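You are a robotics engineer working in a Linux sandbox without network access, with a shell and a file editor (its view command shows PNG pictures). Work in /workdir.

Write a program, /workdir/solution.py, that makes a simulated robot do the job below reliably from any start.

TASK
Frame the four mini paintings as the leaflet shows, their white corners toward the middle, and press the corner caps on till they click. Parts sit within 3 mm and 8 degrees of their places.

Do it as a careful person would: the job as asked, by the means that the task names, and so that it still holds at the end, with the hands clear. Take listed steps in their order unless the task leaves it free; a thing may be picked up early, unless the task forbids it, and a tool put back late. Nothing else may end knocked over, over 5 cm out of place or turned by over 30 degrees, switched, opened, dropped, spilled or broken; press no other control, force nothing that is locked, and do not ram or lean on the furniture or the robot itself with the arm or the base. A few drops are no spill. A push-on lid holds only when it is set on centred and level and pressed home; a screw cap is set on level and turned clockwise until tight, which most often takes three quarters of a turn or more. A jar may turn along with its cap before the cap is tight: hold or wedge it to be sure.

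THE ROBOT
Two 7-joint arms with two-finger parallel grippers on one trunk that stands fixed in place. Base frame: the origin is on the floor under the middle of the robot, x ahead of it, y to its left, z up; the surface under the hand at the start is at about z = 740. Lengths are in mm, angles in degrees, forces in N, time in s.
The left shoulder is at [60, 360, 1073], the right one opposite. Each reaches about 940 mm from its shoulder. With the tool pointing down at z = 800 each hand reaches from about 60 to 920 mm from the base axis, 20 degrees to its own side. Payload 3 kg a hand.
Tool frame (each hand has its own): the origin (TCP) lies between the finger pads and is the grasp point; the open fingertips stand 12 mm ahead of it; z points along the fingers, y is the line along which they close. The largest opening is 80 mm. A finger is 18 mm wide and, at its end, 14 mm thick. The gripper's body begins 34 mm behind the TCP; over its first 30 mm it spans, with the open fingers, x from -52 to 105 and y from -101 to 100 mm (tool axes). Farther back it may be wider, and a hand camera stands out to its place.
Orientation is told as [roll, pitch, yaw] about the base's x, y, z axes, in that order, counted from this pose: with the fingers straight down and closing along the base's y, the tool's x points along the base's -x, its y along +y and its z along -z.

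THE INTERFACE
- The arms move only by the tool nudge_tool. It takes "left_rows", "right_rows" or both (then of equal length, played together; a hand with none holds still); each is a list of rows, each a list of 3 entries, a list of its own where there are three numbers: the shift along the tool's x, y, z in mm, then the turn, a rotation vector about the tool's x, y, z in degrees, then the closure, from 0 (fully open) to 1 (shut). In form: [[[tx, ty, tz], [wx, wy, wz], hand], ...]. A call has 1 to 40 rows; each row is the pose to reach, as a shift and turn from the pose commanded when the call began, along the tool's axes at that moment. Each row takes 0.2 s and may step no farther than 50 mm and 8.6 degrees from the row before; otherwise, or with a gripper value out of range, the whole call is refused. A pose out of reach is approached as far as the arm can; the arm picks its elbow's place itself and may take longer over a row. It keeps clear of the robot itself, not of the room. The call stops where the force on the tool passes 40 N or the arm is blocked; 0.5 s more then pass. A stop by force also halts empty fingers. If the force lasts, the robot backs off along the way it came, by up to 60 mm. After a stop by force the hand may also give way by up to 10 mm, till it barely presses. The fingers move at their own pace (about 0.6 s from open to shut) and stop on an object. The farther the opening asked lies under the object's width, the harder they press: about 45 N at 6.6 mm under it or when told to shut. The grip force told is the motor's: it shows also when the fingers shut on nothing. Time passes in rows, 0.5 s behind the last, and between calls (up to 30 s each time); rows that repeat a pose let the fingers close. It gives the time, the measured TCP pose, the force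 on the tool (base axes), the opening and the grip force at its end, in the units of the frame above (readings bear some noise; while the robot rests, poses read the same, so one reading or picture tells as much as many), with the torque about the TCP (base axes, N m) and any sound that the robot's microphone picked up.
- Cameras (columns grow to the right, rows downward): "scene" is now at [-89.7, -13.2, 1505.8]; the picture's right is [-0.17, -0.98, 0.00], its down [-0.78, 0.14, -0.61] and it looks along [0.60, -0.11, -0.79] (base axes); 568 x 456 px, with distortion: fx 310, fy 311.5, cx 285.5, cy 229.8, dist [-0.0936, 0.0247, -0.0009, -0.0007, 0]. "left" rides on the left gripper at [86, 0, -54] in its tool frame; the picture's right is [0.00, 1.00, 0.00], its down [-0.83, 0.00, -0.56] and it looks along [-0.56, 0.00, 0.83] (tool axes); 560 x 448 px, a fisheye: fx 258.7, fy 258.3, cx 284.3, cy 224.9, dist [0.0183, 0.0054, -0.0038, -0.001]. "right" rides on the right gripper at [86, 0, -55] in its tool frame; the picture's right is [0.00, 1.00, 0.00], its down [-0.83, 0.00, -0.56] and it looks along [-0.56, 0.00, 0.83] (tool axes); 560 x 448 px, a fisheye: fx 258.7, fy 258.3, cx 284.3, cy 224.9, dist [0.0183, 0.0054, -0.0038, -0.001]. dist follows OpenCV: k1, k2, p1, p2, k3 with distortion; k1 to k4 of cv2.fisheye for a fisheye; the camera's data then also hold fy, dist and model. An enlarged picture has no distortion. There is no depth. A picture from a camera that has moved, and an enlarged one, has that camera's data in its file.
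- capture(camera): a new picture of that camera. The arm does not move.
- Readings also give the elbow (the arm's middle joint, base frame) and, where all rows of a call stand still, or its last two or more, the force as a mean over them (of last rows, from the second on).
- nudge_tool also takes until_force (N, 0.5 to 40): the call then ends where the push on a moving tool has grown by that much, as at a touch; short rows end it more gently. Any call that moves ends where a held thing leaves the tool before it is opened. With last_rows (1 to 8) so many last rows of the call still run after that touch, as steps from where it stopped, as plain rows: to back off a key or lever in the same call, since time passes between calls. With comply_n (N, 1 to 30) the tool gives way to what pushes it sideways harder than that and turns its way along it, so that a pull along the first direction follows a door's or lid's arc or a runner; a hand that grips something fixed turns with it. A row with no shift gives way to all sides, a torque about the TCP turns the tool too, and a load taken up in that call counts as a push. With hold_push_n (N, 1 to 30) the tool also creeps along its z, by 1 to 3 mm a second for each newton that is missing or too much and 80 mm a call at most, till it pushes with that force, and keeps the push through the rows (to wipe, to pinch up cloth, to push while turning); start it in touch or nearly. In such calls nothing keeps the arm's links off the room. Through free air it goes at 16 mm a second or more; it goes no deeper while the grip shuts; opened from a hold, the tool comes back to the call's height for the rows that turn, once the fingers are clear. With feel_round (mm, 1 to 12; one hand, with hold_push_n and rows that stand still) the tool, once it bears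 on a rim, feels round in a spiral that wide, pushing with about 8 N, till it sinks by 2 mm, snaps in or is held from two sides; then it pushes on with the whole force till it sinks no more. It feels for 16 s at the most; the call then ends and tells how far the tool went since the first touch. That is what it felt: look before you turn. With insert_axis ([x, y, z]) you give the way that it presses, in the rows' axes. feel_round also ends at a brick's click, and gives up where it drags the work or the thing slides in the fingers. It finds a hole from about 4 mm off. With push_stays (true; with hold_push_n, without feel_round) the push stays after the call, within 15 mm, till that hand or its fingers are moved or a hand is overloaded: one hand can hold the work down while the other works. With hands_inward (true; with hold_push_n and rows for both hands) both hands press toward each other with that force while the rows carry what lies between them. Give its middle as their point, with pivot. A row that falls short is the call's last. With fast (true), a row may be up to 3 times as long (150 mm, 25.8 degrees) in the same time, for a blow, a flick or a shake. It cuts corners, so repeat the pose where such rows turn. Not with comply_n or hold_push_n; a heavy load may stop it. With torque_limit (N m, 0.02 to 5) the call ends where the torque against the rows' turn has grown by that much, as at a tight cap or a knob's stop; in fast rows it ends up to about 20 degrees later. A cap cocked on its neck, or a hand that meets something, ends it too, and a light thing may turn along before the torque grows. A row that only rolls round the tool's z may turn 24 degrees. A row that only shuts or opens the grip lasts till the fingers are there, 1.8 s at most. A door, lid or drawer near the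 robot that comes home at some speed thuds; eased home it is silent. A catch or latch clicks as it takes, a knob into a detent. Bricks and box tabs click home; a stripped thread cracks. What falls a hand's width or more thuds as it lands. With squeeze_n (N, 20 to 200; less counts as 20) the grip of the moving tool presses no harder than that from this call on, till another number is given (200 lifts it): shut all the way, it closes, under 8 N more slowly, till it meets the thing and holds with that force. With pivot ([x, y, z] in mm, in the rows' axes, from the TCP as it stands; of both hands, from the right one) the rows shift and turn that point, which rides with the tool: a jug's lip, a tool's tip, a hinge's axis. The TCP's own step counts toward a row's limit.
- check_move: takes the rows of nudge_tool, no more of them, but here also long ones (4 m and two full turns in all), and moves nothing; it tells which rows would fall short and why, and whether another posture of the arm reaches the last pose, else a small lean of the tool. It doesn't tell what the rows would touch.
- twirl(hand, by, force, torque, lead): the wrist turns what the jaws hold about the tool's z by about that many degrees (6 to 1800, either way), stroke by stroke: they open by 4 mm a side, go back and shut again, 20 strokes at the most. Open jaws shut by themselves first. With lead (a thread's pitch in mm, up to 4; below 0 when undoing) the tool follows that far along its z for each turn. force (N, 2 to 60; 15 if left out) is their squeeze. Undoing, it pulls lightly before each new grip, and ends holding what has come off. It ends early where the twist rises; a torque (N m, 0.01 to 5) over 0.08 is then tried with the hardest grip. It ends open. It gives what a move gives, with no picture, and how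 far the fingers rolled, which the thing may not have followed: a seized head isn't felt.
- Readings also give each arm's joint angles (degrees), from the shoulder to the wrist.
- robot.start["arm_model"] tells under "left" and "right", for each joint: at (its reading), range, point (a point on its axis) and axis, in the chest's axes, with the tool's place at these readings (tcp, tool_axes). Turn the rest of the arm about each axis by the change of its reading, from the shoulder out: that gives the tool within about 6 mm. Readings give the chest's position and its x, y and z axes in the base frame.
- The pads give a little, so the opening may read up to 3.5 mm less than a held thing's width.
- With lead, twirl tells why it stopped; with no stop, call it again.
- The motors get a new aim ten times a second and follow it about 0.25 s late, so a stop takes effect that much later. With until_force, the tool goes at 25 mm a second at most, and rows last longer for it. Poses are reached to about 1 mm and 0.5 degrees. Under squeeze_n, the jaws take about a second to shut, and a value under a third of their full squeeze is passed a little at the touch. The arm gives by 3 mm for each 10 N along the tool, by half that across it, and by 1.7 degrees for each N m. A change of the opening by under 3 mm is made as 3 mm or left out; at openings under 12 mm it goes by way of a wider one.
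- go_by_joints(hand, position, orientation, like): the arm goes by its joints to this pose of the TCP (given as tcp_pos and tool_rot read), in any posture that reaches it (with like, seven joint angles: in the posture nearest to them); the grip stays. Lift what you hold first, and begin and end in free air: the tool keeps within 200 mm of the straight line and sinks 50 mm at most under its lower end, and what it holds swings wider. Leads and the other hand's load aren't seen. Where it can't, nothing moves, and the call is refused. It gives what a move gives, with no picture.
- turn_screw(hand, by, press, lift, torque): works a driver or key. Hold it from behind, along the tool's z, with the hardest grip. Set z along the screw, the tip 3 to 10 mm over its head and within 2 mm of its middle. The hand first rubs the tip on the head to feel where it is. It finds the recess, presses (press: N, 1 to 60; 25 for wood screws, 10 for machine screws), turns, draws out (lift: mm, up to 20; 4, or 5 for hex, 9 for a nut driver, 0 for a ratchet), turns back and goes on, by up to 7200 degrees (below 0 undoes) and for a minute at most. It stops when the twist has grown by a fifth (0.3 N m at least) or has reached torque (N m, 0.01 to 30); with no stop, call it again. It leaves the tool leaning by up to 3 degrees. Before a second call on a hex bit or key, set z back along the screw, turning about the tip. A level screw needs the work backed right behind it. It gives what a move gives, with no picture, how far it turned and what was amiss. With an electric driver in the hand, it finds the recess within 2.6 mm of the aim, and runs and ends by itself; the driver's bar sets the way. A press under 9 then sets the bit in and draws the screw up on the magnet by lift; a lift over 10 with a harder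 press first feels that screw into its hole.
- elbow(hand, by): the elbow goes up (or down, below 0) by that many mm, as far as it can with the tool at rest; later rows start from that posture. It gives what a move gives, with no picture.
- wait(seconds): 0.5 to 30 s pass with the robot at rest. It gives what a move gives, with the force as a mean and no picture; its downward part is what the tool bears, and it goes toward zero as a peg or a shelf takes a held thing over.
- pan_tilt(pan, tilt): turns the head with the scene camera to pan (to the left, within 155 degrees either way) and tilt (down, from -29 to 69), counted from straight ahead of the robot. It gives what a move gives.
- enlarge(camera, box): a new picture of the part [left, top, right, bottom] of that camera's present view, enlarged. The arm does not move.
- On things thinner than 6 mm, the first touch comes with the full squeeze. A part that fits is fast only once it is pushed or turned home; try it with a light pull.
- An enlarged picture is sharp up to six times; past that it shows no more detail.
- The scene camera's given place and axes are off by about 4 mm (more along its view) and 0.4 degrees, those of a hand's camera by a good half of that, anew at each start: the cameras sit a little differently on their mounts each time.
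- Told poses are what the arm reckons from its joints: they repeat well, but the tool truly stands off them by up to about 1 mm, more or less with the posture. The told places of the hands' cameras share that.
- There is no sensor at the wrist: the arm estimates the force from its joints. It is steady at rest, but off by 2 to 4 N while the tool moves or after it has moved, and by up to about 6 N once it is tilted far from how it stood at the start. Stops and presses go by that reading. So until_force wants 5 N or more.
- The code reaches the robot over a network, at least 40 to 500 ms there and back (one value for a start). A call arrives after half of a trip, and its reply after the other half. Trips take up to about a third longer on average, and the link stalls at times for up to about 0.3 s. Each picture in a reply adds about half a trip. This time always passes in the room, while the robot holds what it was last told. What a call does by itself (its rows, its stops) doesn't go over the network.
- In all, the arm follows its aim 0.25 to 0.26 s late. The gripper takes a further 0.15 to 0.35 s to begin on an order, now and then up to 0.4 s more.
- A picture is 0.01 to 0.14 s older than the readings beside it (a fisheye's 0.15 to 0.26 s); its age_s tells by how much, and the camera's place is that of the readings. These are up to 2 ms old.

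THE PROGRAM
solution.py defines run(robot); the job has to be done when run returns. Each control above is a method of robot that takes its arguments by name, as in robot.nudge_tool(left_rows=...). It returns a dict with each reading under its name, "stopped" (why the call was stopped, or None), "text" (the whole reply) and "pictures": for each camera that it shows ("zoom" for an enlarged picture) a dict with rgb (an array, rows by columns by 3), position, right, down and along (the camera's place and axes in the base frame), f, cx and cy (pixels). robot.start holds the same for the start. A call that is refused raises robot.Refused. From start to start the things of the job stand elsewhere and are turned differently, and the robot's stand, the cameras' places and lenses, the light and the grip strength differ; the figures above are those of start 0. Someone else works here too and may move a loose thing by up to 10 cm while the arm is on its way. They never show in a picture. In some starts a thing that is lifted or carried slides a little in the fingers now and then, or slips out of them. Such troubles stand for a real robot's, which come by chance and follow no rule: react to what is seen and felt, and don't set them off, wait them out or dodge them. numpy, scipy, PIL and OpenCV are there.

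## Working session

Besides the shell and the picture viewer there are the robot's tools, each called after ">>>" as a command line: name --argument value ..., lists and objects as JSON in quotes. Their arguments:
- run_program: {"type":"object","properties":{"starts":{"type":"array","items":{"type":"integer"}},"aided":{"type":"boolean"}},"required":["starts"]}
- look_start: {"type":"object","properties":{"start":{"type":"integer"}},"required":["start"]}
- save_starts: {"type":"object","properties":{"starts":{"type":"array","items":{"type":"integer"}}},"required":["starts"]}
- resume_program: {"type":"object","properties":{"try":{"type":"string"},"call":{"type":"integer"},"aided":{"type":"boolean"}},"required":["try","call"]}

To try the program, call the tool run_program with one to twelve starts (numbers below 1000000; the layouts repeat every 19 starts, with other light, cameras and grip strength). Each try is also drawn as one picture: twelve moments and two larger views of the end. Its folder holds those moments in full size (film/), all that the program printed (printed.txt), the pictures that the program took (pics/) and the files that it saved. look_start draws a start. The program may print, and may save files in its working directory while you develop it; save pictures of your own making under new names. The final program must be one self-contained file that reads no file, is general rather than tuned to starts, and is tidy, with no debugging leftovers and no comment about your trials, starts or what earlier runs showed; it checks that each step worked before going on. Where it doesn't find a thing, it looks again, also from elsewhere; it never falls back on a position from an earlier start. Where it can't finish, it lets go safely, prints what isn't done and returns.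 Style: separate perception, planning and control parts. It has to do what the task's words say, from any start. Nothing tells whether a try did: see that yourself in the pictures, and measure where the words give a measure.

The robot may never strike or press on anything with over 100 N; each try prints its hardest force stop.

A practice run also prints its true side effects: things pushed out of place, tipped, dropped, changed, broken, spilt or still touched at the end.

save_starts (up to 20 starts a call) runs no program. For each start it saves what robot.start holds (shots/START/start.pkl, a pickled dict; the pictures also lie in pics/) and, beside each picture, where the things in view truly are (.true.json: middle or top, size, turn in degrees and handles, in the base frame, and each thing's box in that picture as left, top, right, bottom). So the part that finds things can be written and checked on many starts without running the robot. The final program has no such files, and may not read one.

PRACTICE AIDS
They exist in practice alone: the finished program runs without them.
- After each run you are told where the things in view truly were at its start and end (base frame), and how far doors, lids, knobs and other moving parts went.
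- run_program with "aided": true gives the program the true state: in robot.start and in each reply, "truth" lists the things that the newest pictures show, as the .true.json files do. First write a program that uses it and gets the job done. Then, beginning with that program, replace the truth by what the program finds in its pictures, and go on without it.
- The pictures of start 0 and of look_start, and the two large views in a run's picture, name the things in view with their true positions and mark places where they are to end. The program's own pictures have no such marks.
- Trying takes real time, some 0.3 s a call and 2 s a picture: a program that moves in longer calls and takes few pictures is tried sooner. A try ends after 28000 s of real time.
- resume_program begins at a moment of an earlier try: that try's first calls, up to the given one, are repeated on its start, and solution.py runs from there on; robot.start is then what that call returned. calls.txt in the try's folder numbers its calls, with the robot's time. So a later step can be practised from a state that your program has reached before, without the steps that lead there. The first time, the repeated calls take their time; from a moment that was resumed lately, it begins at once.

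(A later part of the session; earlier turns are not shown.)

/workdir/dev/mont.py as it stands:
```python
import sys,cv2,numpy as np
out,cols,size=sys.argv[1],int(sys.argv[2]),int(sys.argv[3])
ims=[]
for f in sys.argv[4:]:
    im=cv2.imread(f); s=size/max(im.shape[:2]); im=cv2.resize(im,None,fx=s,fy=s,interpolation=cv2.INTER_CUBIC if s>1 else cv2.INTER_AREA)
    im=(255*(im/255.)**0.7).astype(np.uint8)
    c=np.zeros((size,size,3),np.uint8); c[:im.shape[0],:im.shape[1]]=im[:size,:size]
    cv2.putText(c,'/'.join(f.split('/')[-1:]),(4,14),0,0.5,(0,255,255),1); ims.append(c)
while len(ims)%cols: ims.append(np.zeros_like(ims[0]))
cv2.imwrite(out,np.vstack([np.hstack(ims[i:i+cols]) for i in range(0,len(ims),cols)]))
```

View /workdir/runs/006_start36/film.png

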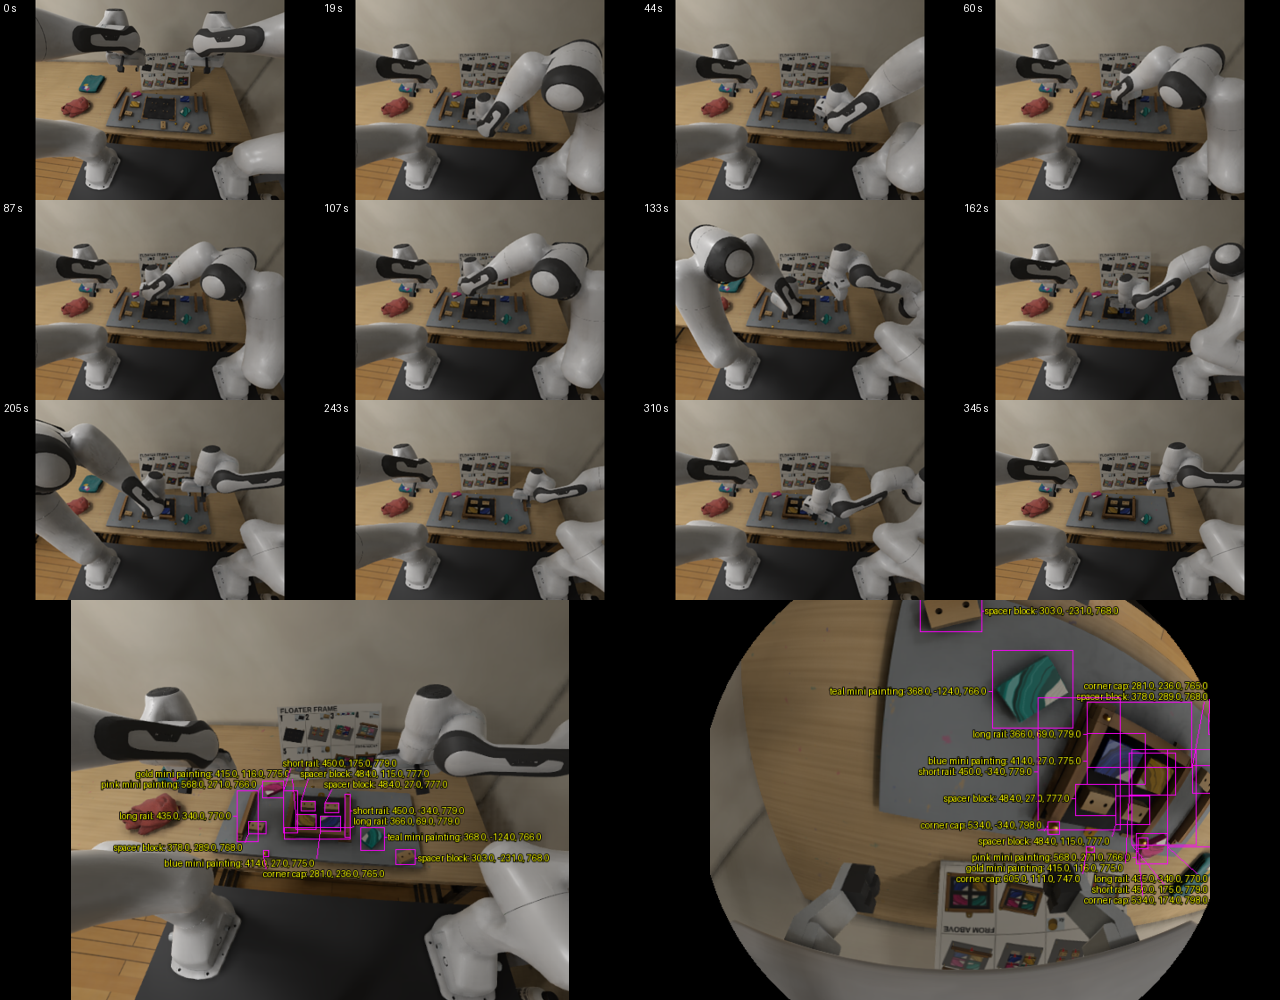

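```bash
cd /workdir && grep -A8 "PART 5" runs/006_start36/log.txt | grep -v CHECK | cut -c1-150; grep -A6 "PART 6" runs/006_start4/log.txt | cut -c1-150; grep -h "^held\|^seen" runs/006_start23/log.txt | sed 's/np.float64//g; s/\(\.[0-9][0-9]\)[0-9]*/\1/g' | head -24; A=runs/006_start23; python3 dev/mont.py v/a.png 5 380 runs/006_start36/d_5a.jpg runs/006_start4/d_6a.jpg $A/d_1b1.jpg $A/d_5b0.jpg $A/d_5b1.jpg $A/d_10b0.jpg $A/d_10b1.jpg $A/d_11b0.jpg $A/d_13b1.jpg $A/d_13c.jpg
```

```text
PART 5 teal painting right [ 429. -121.  766.] w 70.0 [[33.0, 21.0, 0.0, 147.0, 0.0, 12.0, -18.0], [48.0, 39.0, -0.0, 107.0, -0.0, 35.0, -131.0]]
   r 76.3 n 15 aim [ 429. -121.  844.] err [-0.1  0.4  0.1] 0.1 F [-1.0, -0.4, 0.0] gap 79.8 0.0   ['stops so far: 1']
seen [-0.33  0.37 -1.05] (np.float64(0.7993742816047852), np.float64(136.0))
   r 77.7 n 3 aim [ 428.7 -120.6  788. ] err [ 0.  -0.2  0.1] 0.3 F [-0.4, -1.4, -0.9] gap 79.8 0.0   ['stops so far: 1']
   r 78.9 n 3 aim [ 428.7 -120.6  773. ] err [-0.4  0.1 -0.4] 0.3 F [-0.6, -1.2, -1.3] gap 79.8 0.1   ['stops so far: 1']
   r 79.9 n 2 aim [ 428.7 -120.6  773. ] err [0.1 0.  0.1] 0.3 F [-0.4, -0.7, -1.5] gap 79.8 0.0   ['stops so far: 1']
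   r 81.5 n 2 aim [ 428.8 -120.6  773.1] err [ 0.  -0.1  0. ] 0.0 F [-0.3, -0.7, -1.4] gap 0.0 20.3 {'squeeze_n': 30}  ['stops so far: 1']
PART 6 pink painting left [550. 160. 766.] w 70.0 [[22.0, 29.0, -0.0, 130.0, -0.0, 21.0, 22.0], [46.0, 35.0, 0.0, 113.0, 0.0, 31.0, -134.0]]
   l 150.5 n 12 aim [550. 160. 844.] err [0.9 0.1 0.1] 0.5 F [-0.3, 0.0, 2.8] gap 79.9 0.0   
seen [ 0.9   0.54 -1.11] (np.float64(0.8399580334018689), np.float64(136.0))
   l 152.2 n 3 aim [550.9 160.5 787.9] err [-0.1  0.4 -0.1] 0.3 F [-0.3, 0.1, 1.3] gap 79.9 0.0   
   l 153.6 n 3 aim [550.9 160.5 772.9] err [ 5.3  0.2 11.4] 2.2 F [4.7, 4.2, 23.9] gap 79.6 0.0   
   l 154.8 n 2 aim [550.9 160.5 772.9] err [ 9.  -0.4  9.9] 2.0 F [0.8, 0.6, 1.0] gap 79.9 0.1  stopped in row 2 (left hand): the force on the tool pa
   l 155.9 n 2 aim [550.9 160.5 772.9] err [-0.8  0.6  0.7] 0.4 F [0.8, 0.6, 2.7] gap 79.9 0.1   ['stops so far: 1, the hardest at 42 N']
seen [ 0.66 -0.86 -0.65] ((0.89), (117.0))
held [-0.01 -0.05 -0.97] [-0.16 -0.39 -0.31] ((0.89), (196.0)) board [-0.75  0.66  0.82] [ 0.5   0.23 -0.13] ((0.71), (403.0))
seen [ 0.81 -0.55 -0.35] ((0.89), (117.0))
held [ 0.33 -0.03 -0.64] [ 0.05 -0.32  0.04] ((0.88), (196.0)) board [-0.67  0.23  0.84] [ 0.45 -0.14 -0.11] ((0.71), (351.0))
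seen [ 0.42  1.62 -1.54] ((0.81), (128.0))
held [ 0.24 -0.04 -0.71] [ 0.25 -1.23 -0.16] ((0.75), (220.0)) board [-0.77  1.9   0.75] [ 0.06 -0.06  0.2 ] ((0.78), (212.0))
seen [ 0.91 -0.24 -1.14] ((0.85), (136.0))
held [-0.21  0.04 -1.21] [-0.01  0.94 -0.06] ((0.83), (240.0)) board [-0.86 -0.14  1.36] [0.29 0.2  0.26] ((0.75), (420.0))
seen [ 0.4  -0.13 -0.5 ] ((0.83), (136.0))
held [ 0.    0.01 -0.69] [0.1  1.27 0.11] ((0.80), (236.0)) board [-0.66  0.16  1.85] [ 0.13 -0.1  -0.11] ((0.76), (291.0))
seen [ 1.51 -0.21 -1.06] ((0.73), (136.0))
held [ 0.52 -0.02 -0.91] [ 0.23  0.63 -0.01] ((0.86), (236.0)) board [0.06 0.71 1.25] [-0.12 -0.15  0.11] ((0.73), (402.0))
seen [ 0.78 -0.43  0.21] ((0.83), (103.4))
held [-0.26 -0.07  0.38] [ 0.06 -0.08 -0.15] ((0.83), (80.0)) board [ 0.09 -0.31  1.38] [-0.01  0.02 -0.08] ((0.75), (175.0))
seen [ 0.38 -0.25 -0.22] ((0.88), (79.99))
held [ 0.5  -0.01 -0.22] [-0.06  0.98  0.16] ((0.79), (87.19)) board [0.29 0.76 0.93] [-0.04 -0.16  0.1 ] ((0.62), (128.0))
seen [-0.28 -0.87 -0.24] ((0.85), (53.0))
held [-0.42  0.04 -0.17] [0.02 0.08 0.  ] ((0.72), (56.0)) board [0.28 0.47 2.17] [ 0.11  0.27 -0.06] ((0.69), (231.0))
seen [ 0.9  -0.04 -0.34] ((0.85), (54.0))
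held [ 0.18  0.02 -0.31] [0.01 0.   0.  ] ((0.64), (62.0)) board [-1.05  1.27  0.8 ] [0.09 0.08 0.14] ((0.80), (294.0))
seen [ 0.58 -0.66 -0.33] ((0.81), (54.0))
held [-0.43  0.05 -0.04] [-0.17  0.03  0.  ] ((0.70), (56.0)) board [0.47 0.44 1.59] [ 0.04 -0.01  0.1 ] ((0.60), (151.0))
```

View /workdir/v/a.png

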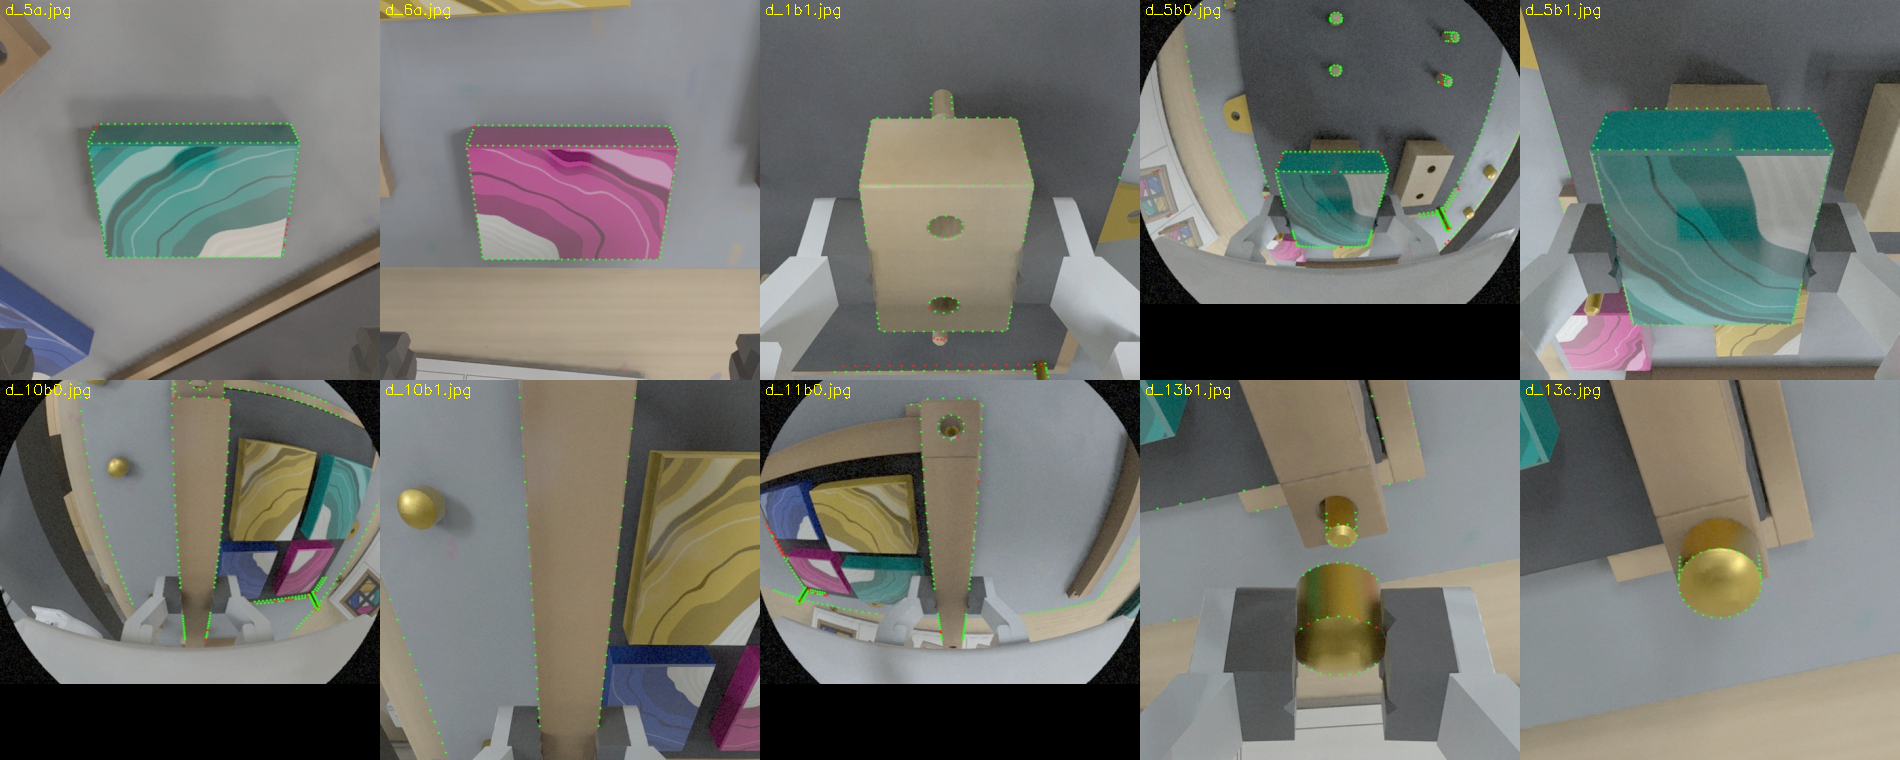

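```bash
cd /workdir; ls -la . src dev runs data | head -120
```

```text
.:
total 112
drwxr-xr-x 10 agent agent  4096 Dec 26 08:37 .
drwxr-xr-x 22 root  root   4096 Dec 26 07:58 ..
-rw-r--r--  1 agent agent 28044 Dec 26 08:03 all_truth.txt
drwxr-xr-x  2 agent agent  4096 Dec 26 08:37 data
drwxr-xr-x  2 agent agent  4096 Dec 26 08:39 dev
drwxr-xr-x  2 agent agent  4096 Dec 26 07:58 pics
drwxr-xr-x 27 agent agent  4096 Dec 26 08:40 runs
drwxr-xr-x 21 agent agent  4096 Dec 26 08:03 shots
-rw-r--r--  1 agent agent 40918 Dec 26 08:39 solution.py
drwxr-xr-x  2 agent agent  4096 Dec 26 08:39 src
drwxr-xr-x  3 agent agent  4096 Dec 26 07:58 start0
drwxr-xr-x  2 agent agent  4096 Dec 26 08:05 v

data:
total 225044
drwxr-xr-x  2 agent agent     4096 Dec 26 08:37 .
drwxr-xr-x 10 agent agent     4096 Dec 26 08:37 ..
-rw-r--r--  1 agent agent 12124853 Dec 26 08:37 survey0.pkl
-rw-r--r--  1 agent agent 12124823 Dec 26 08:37 survey1.pkl
-rw-r--r--  1 agent agent 12124823 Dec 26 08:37 survey10.pkl
-rw-r--r--  1 agent agent 12124823 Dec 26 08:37 survey11.pkl
-rw-r--r--  1 agent agent 12124823 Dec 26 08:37 survey12.pkl
-rw-r--r--  1 agent agent 12124823 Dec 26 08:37 survey13.pkl
-rw-r--r--  1 agent agent 12124823 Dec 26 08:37 survey14.pkl
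-rw-r--r--  1 agent agent 12124823 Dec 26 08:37 survey15.pkl
-rw-r--r--  1 agent agent 12124823 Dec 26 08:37 survey16.pkl
-rw-r--r--  1 agent agent 12124835 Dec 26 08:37 survey17.pkl
-rw-r--r--  1 agent agent 12124834 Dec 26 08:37 survey18.pkl
-rw-r--r--  1 agent agent 12124823 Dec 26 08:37 survey2.pkl
-rw-r--r--  1 agent agent 12124823 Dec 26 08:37 survey3.pkl
-rw-r--r--  1 agent agent 12124823 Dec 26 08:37 survey4.pkl
-rw-r--r--  1 agent agent 12124823 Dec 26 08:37 survey5.pkl
-rw-r--r--  1 agent agent 12124834 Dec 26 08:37 survey6.pkl
-rw-r--r--  1 agent agent 12124823 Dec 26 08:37 survey7.pkl
-rw-r--r--  1 agent agent 12124835 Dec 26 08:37 survey8.pkl
-rw-r--r--  1 agent agent 12124823 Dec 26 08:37 survey9.pkl

dev:
total 76
drwxr-xr-x  2 agent agent 4096 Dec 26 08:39 .
drwxr-xr-x 10 agent agent 4096 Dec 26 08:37 ..
-rw-r--r--  1 agent agent 2868 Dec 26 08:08 base.py
-rw-r--r--  1 agent agent 1178 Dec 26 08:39 dbg.py
-rw-r--r--  1 agent agent 2356 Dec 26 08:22 drv.py
-rw-r--r--  1 agent agent 2862 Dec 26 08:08 e2.py
-rw-r--r--  1 agent agent  681 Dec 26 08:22 e3.py
-rw-r--r--  1 agent agent 7358 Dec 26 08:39 e4.py
-rw-r--r--  1 agent agent 1142 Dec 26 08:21 find0.py
-rw-r--r--  1 agent agent 3186 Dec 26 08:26 lib.py
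-rw-r--r--  1 agent agent 3115 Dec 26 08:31 m_fing.py
-rw-r--r--  1 agent agent 1617 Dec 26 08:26 m_panel.py
-rw-r--r--  1 agent agent 2629 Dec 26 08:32 m_parts.py
-rw-r--r--  1 agent agent  616 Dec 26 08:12 mont.py
-rw-r--r--  1 agent agent 1398 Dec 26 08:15 rect.py
-rw-r--r--  1 agent agent  379 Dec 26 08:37 t.py
-rw-r--r--  1 agent agent  451 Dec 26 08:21 t_find.py
-rw-r--r--  1 agent agent  890 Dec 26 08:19 t_kin.py

runs:
total 108
drwxr-xr-x 27 agent agent 4096 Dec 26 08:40 .
drwxr-xr-x 10 agent agent 4096 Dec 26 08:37 ..
drwxr-xr-x  4 agent agent 4096 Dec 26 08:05 002_start0
drwxr-xr-x  4 agent agent 4096 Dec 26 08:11 003_start0
drwxr-xr-x  4 agent agent 4096 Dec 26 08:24 004_start0
drwxr-xr-x  4 agent agent 4096 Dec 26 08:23 004_start1
drwxr-xr-x  4 agent agent 4096 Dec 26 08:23 004_start2
drwxr-xr-x  4 agent agent 4096 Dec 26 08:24 004_start3
drwxr-xr-x  4 agent agent 4096 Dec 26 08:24 004_start4
drwxr-xr-x  4 agent agent 4096 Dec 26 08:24 004_start5
drwxr-xr-x  4 agent agent 4096 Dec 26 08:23 004_start6
drwxr-xr-x  4 agent agent 4096 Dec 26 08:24 004_start7
drwxr-xr-x  4 agent agent 4096 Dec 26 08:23 004_start8
drwxr-xr-x  4 agent agent 4096 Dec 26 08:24 004_start9
drwxr-xr-x  4 agent agent 4096 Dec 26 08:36 005_start10
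drwxr-xr-x  4 agent agent 4096 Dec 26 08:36 005_start11
drwxr-xr-x  4 agent agent 4096 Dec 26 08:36 005_start12
drwxr-xr-x  4 agent agent 4096 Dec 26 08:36 005_start13
drwxr-xr-x  4 agent agent 4096 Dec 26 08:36 005_start14
drwxr-xr-x  4 agent agent 4096 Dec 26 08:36 005_start15
drwxr-xr-x  4 agent agent 4096 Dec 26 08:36 005_start16
drwxr-xr-x  4 agent agent 4096 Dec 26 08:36 005_start17
drwxr-xr-x  4 agent agent 4096 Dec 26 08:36 005_start18
drwxr-xr-x  4 agent agent 4096 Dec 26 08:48 006_start17
drwxr-xr-x  4 agent agent 4096 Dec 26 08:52 006_start23
drwxr-xr-x  4 agent agent 4096 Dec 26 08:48 006_start36
drwxr-xr-x  4 agent agent 4096 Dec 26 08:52 006_start4

src:
total 56
drwxr-xr-x  2 agent agent  4096 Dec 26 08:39 .
drwxr-xr-x 10 agent agent  4096 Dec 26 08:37 ..
-rw-r--r--  1 agent agent  5070 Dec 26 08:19 a_geometry.py
-rw-r--r--  1 agent agent  4371 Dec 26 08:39 c_robot.py
-rw-r--r--  1 agent agent 12298 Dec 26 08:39 d_picture.py
-rw-r--r--  1 agent agent  5147 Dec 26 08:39 e_kit.py
-rw-r--r--  1 agent agent  4354 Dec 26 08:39 h_control.py
```

```bash
cd /workdir; cat src/a_geometry.py src/c_robot.py
```

```text
import itertools
from dataclasses import dataclass, field

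import cv2
import numpy as np
from scipy.spatial.transform import Rotation

# ======================================================================================
# Geometry. Poses are 4 x 4 matrices, lengths mm, angles degrees.
# ======================================================================================

EX, EY, EZ = np.eye(3)


def pose(rotation=None, position=(0, 0, 0)):
    result = np.eye(4)
    if rotation is not None:
        result[:3, :3] = rotation
    result[:3, 3] = position
    return result


def shift(x=0.0, y=0.0, z=0.0):
    return pose(None, (x, y, z))


def rot(vector):
    """Rotation matrix (or matrices) of a rotation vector in degrees."""
    return Rotation.from_rotvec(np.asarray(vector, float), degrees=True).as_matrix()


def rotvec(matrix):
    return Rotation.from_matrix(matrix[..., :3, :3]).as_rotvec(degrees=True)


def turn(axis, angle):
    return pose(rot(np.asarray(axis) * angle))


def inverse(frame):
    back = frame[:3, :3].T
    return pose(back, -back @ frame[:3, 3])


def apply(frame, points):
    return np.asarray(points) @ frame[:3, :3].T + frame[:3, 3]


def unit(vectors):
    vectors = np.asarray(vectors, float)
    return vectors / (np.linalg.norm(vectors, axis=-1, keepdims=True) + 1e-12)


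def angle_between(a, b):
    return np.degrees(np.arccos(np.clip(np.sum(unit(a) * unit(b), axis=-1), -1, 1)))


def apart(a, b):
    """Distance and angle between two poses."""
    return np.linalg.norm(a[:3, 3] - b[:3, 3]), np.linalg.norm(rotvec(a[:3, :3].T @ b[:3, :3]))


def swing(a, b):
    """The smallest rotation that takes direction a to direction b."""
    axis = np.cross(a, b)
    if np.linalg.norm(axis) < 1e-9:
        axis = np.cross(a, np.eye(3)[np.argmin(np.abs(a))])
    return rot(unit(axis) * angle_between(a, b))


def axes(z, y):
    """The rotation with the given z axis whose y axis is nearest to y."""
    z = unit(z)
    x = unit(np.cross(y, z))
    return np.column_stack([x, np.cross(z, x), z])


def raised(frame, height):
    return shift(z=height) @ frame


def heading(frame):
    return np.degrees(np.arctan2(frame[1, 0], frame[0, 0]))


class Boxes:
    """A set of oriented boxes."""

    SIGNS = np.array(list(itertools.product((-1.0, 1.0), repeat=3)))

    def __init__(self, frames=(), halves=()):
        self.frames = np.asarray(frames, float).reshape(-1, 4, 4)
        self.halves = np.asarray(halves, float).reshape(-1, 3)

    @classmethod
    def spanning(cls, *spans):
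        """Boxes along the axes, each given as (x0, x1, y0, y1, z0, z1)."""
        spans = np.asarray(spans, float).reshape(-1, 3, 2)
        return cls([pose(None, span.mean(1)) for span in spans], np.ptp(spans, axis=2) / 2)

    def __len__(self):
        return len(self.halves)

    def __add__(self, other):
        return Boxes(np.concatenate([self.frames, other.frames]), np.concatenate([self.halves, other.halves]))

    def moved(self, frame):
        return Boxes(frame @ self.frames, self.halves)

    def grown(self, margin):
        return Boxes(self.frames, self.halves + margin)

    def corners(self):
        local = self.SIGNS[None] * self.halves[:, None]
        return (local @ self.frames[:, :3, :3].transpose(0, 2, 1) + self.frames[:, None, :3, 3]).reshape(-1, 3)

    def clearance(self, other, far=40.0):
        """The least gap to the other boxes by separating axes, at most far; below zero they overlap."""
        offset = other.frames[None, :, :3, 3] - self.frames[:, None, :3, 3]
        outside = np.abs(np.einsum('abi,bij->abj', offset, other.frames[:, :3, :3])) - other.halves[None]
        i, j = np.nonzero(outside.max(2, initial=-np.inf) - np.linalg.norm(self.halves, axis=1)[:, None] < far)
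        if not len(i):
            return far
        mine, theirs = self.frames[i, :3, :3].transpose(0, 2, 1), other.frames[j, :3, :3].transpose(0, 2, 1)
        crossed = np.cross(mine[:, :, None], theirs[:, None]).reshape(-1, 9, 3)
        lines = np.concatenate([mine, theirs, crossed], axis=1)
        lengths = np.linalg.norm(lines, axis=2)
        reach = sum((np.abs(lines @ rows.transpose(0, 2, 1)) * halves[:, None]).sum(2)
                    for rows, halves in ((mine, self.halves[i]), (theirs, other.halves[j])))
        gaps = (np.abs(np.einsum('pki,pi->pk', lines, offset[i, j])) - reach) / np.maximum(lengths, 1e-3)
        return min(far, np.where(lengths > 1e-3, gaps, -np.inf).max(1).min())

    def hide(self, eye, points):
        """Which of the points the boxes hide from the eye."""
        hidden = np.zeros(len(points), bool)
        for frame, half in zip(self.frames, self.halves):
            start = (eye - frame[:3, 3]) @ frame[:3, :3]
            ray = (points - eye) @ frame[:3, :3]
            ray = np.where(np.abs(ray) < 1e-9, 1e-9, ray)
            a, b = (-half - start) / ray, (half - start) / ray
            enter, leave = np.minimum(a, b).max(1), np.maximum(a, b).min(1)
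            hidden |= (enter < leave) & (enter < 1) & (leave > 0)
        return hidden


# ======================================================================================
# The robot's own shape and kinematics
# ======================================================================================

TOOL_DOWN = np.diag([-1.0, 1.0, -1.0])


class Kinematics:
    """One arm's joints, from the model that the robot tells at the start."""

    def __init__(self, start, side):
        model = start['arm_model'][side]
        chest = pose(np.array(start['chest axes']).T, start['chest position'])
        self.home = np.array(model['at'])
        self.low, self.high = np.array(model['range']).T
        self.points = apply(chest, model['point'])
        self.axes = unit(np.array(model['axis']) @ chest[:3, :3].T)
        self.tool = chest @ pose(Rotation.from_matrix(np.array(model['tool_axes']).T).as_matrix(), model['tcp'])
        self.shoulder = self.points[1]

    def forward(self, joints):
        """For each row of joint angles: the tool's pose, and a point on each joint's axis with that axis."""
        count = len(joints)
        turns = rot(((joints - self.home)[:, :, None] * self.axes).reshape(-1, 3)).reshape(count, 7, 3, 3)
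        frame = np.tile(np.eye(4), (count, 1, 1))
        step = frame.copy()
        points, lines = np.empty((2, count, 7, 3))
        for k in range(7):
            points[:, k] = frame[:, :3, :3] @ self.points[k] + frame[:, :3, 3]
            lines[:, k] = frame[:, :3, :3] @ self.axes[k]
            step[:, :3, :3] = turns[:, k]
            step[:, :3, 3] = self.points[k] - turns[:, k] @ self.points[k]
            frame = frame @ step
        return frame @ self.tool, points, lines

    def solve(self, goals, margin=5.0):
        """Elbow-up joint angles for each goal, and whether they reach it."""
        goals = np.asarray(goals).reshape(-1, 4, 4)
        low, high = self.low + margin, self.high - margin
        low[3] += 25.0
        rest = np.array([0.0, 20.0, 0.0, 120.0, 0.0, 45.0, 0.0])
        joints = np.tile(rest, (len(goals), 1))
        way = goals[:, :3, 3] - 150 * goals[:, :3, 2] - self.shoulder
        joints[:, 0] = np.degrees(np.arctan2(way[:, 1], way[:, 0])) * self.axes[0, 2]
        tools, _, lines = self.forward(joints)
        local = tools[:, :3, :3].transpose(0, 2, 1) @ goals[:, :3, :3]
        twist = np.degrees(np.arctan2(local[:, 1, 0] - local[:, 0, 1], local[:, 0, 0] + local[:, 1, 1]))
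        middle = (low[6] + high[6]) / 2
        joints[:, 6] = (twist * np.sum(lines[:, 6] * tools[:, :3, 2], 1) - middle + 180) % 360 - 180 + middle
        ease = np.array([1.0, 1.0, 0.4, 1.0, 1.0, 1.0, 1.0])
        for _ in range(45):
            joints = np.clip(joints, low, high)
            tools, points, lines = self.forward(joints)
            error = np.hstack([(goals[:, :3, 3] - tools[:, :3, 3]) / 300,
                               np.radians(rotvec(goals[:, :3, :3] @ tools[:, :3, :3].transpose(0, 2, 1)))])
            if np.abs(error).max() < 2e-3:
                break
            rows = np.concatenate([np.cross(lines, tools[:, None, :3, 3] - points) / 300, lines], axis=2)
            free = np.tile(ease, (len(goals), 1))
            for _ in range(2):
                scaled = rows * free[:, :, None]
                normal = rows.transpose(0, 2, 1) @ scaled + 2e-3 * np.eye(6)
                step = np.degrees(scaled @ np.linalg.solve(normal, error[:, :, None]))[:, :, 0]
                free[((joints <= low) & (step < 0)) | ((joints >= high) & (step > 0))] = 0
            joints = joints + step * np.minimum(1, 15 / (np.abs(step).max(1, keepdims=True) + 1e-9))
        return np.clip(joints, low, high), (np.abs(error).max(1) < 4e-3) & (np.abs(joints[:, 2]) < 75)


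def finger_boxes(gap, widest=None):
    """The fingers, in the tool's frame, over all openings from gap to widest."""
    inner, outer = gap / 2, (gap if widest is None else widest) / 2
    steps = ((0.0, 13.5, -6.0, 12.0), (3.0, 20.0, -14.0, -6.0), (7.0, 27.0, -34.0, -14.0))
    return Boxes.spanning(*[(-9, 9, *sorted((side * (inner + near), side * (outer + far))), back, front)
                            for near, far, back, front in steps for side in (-1, 1)])


PALM = Boxes.spanning((-22, 22, -102, 102, -100, -34))
HAND = PALM + Boxes.spanning((-53, -22, -17, 17, -110, -58), (60, 106, -22, 22, -110, -42),
                             (-60, 60, -60, 60, -300, -100))
```

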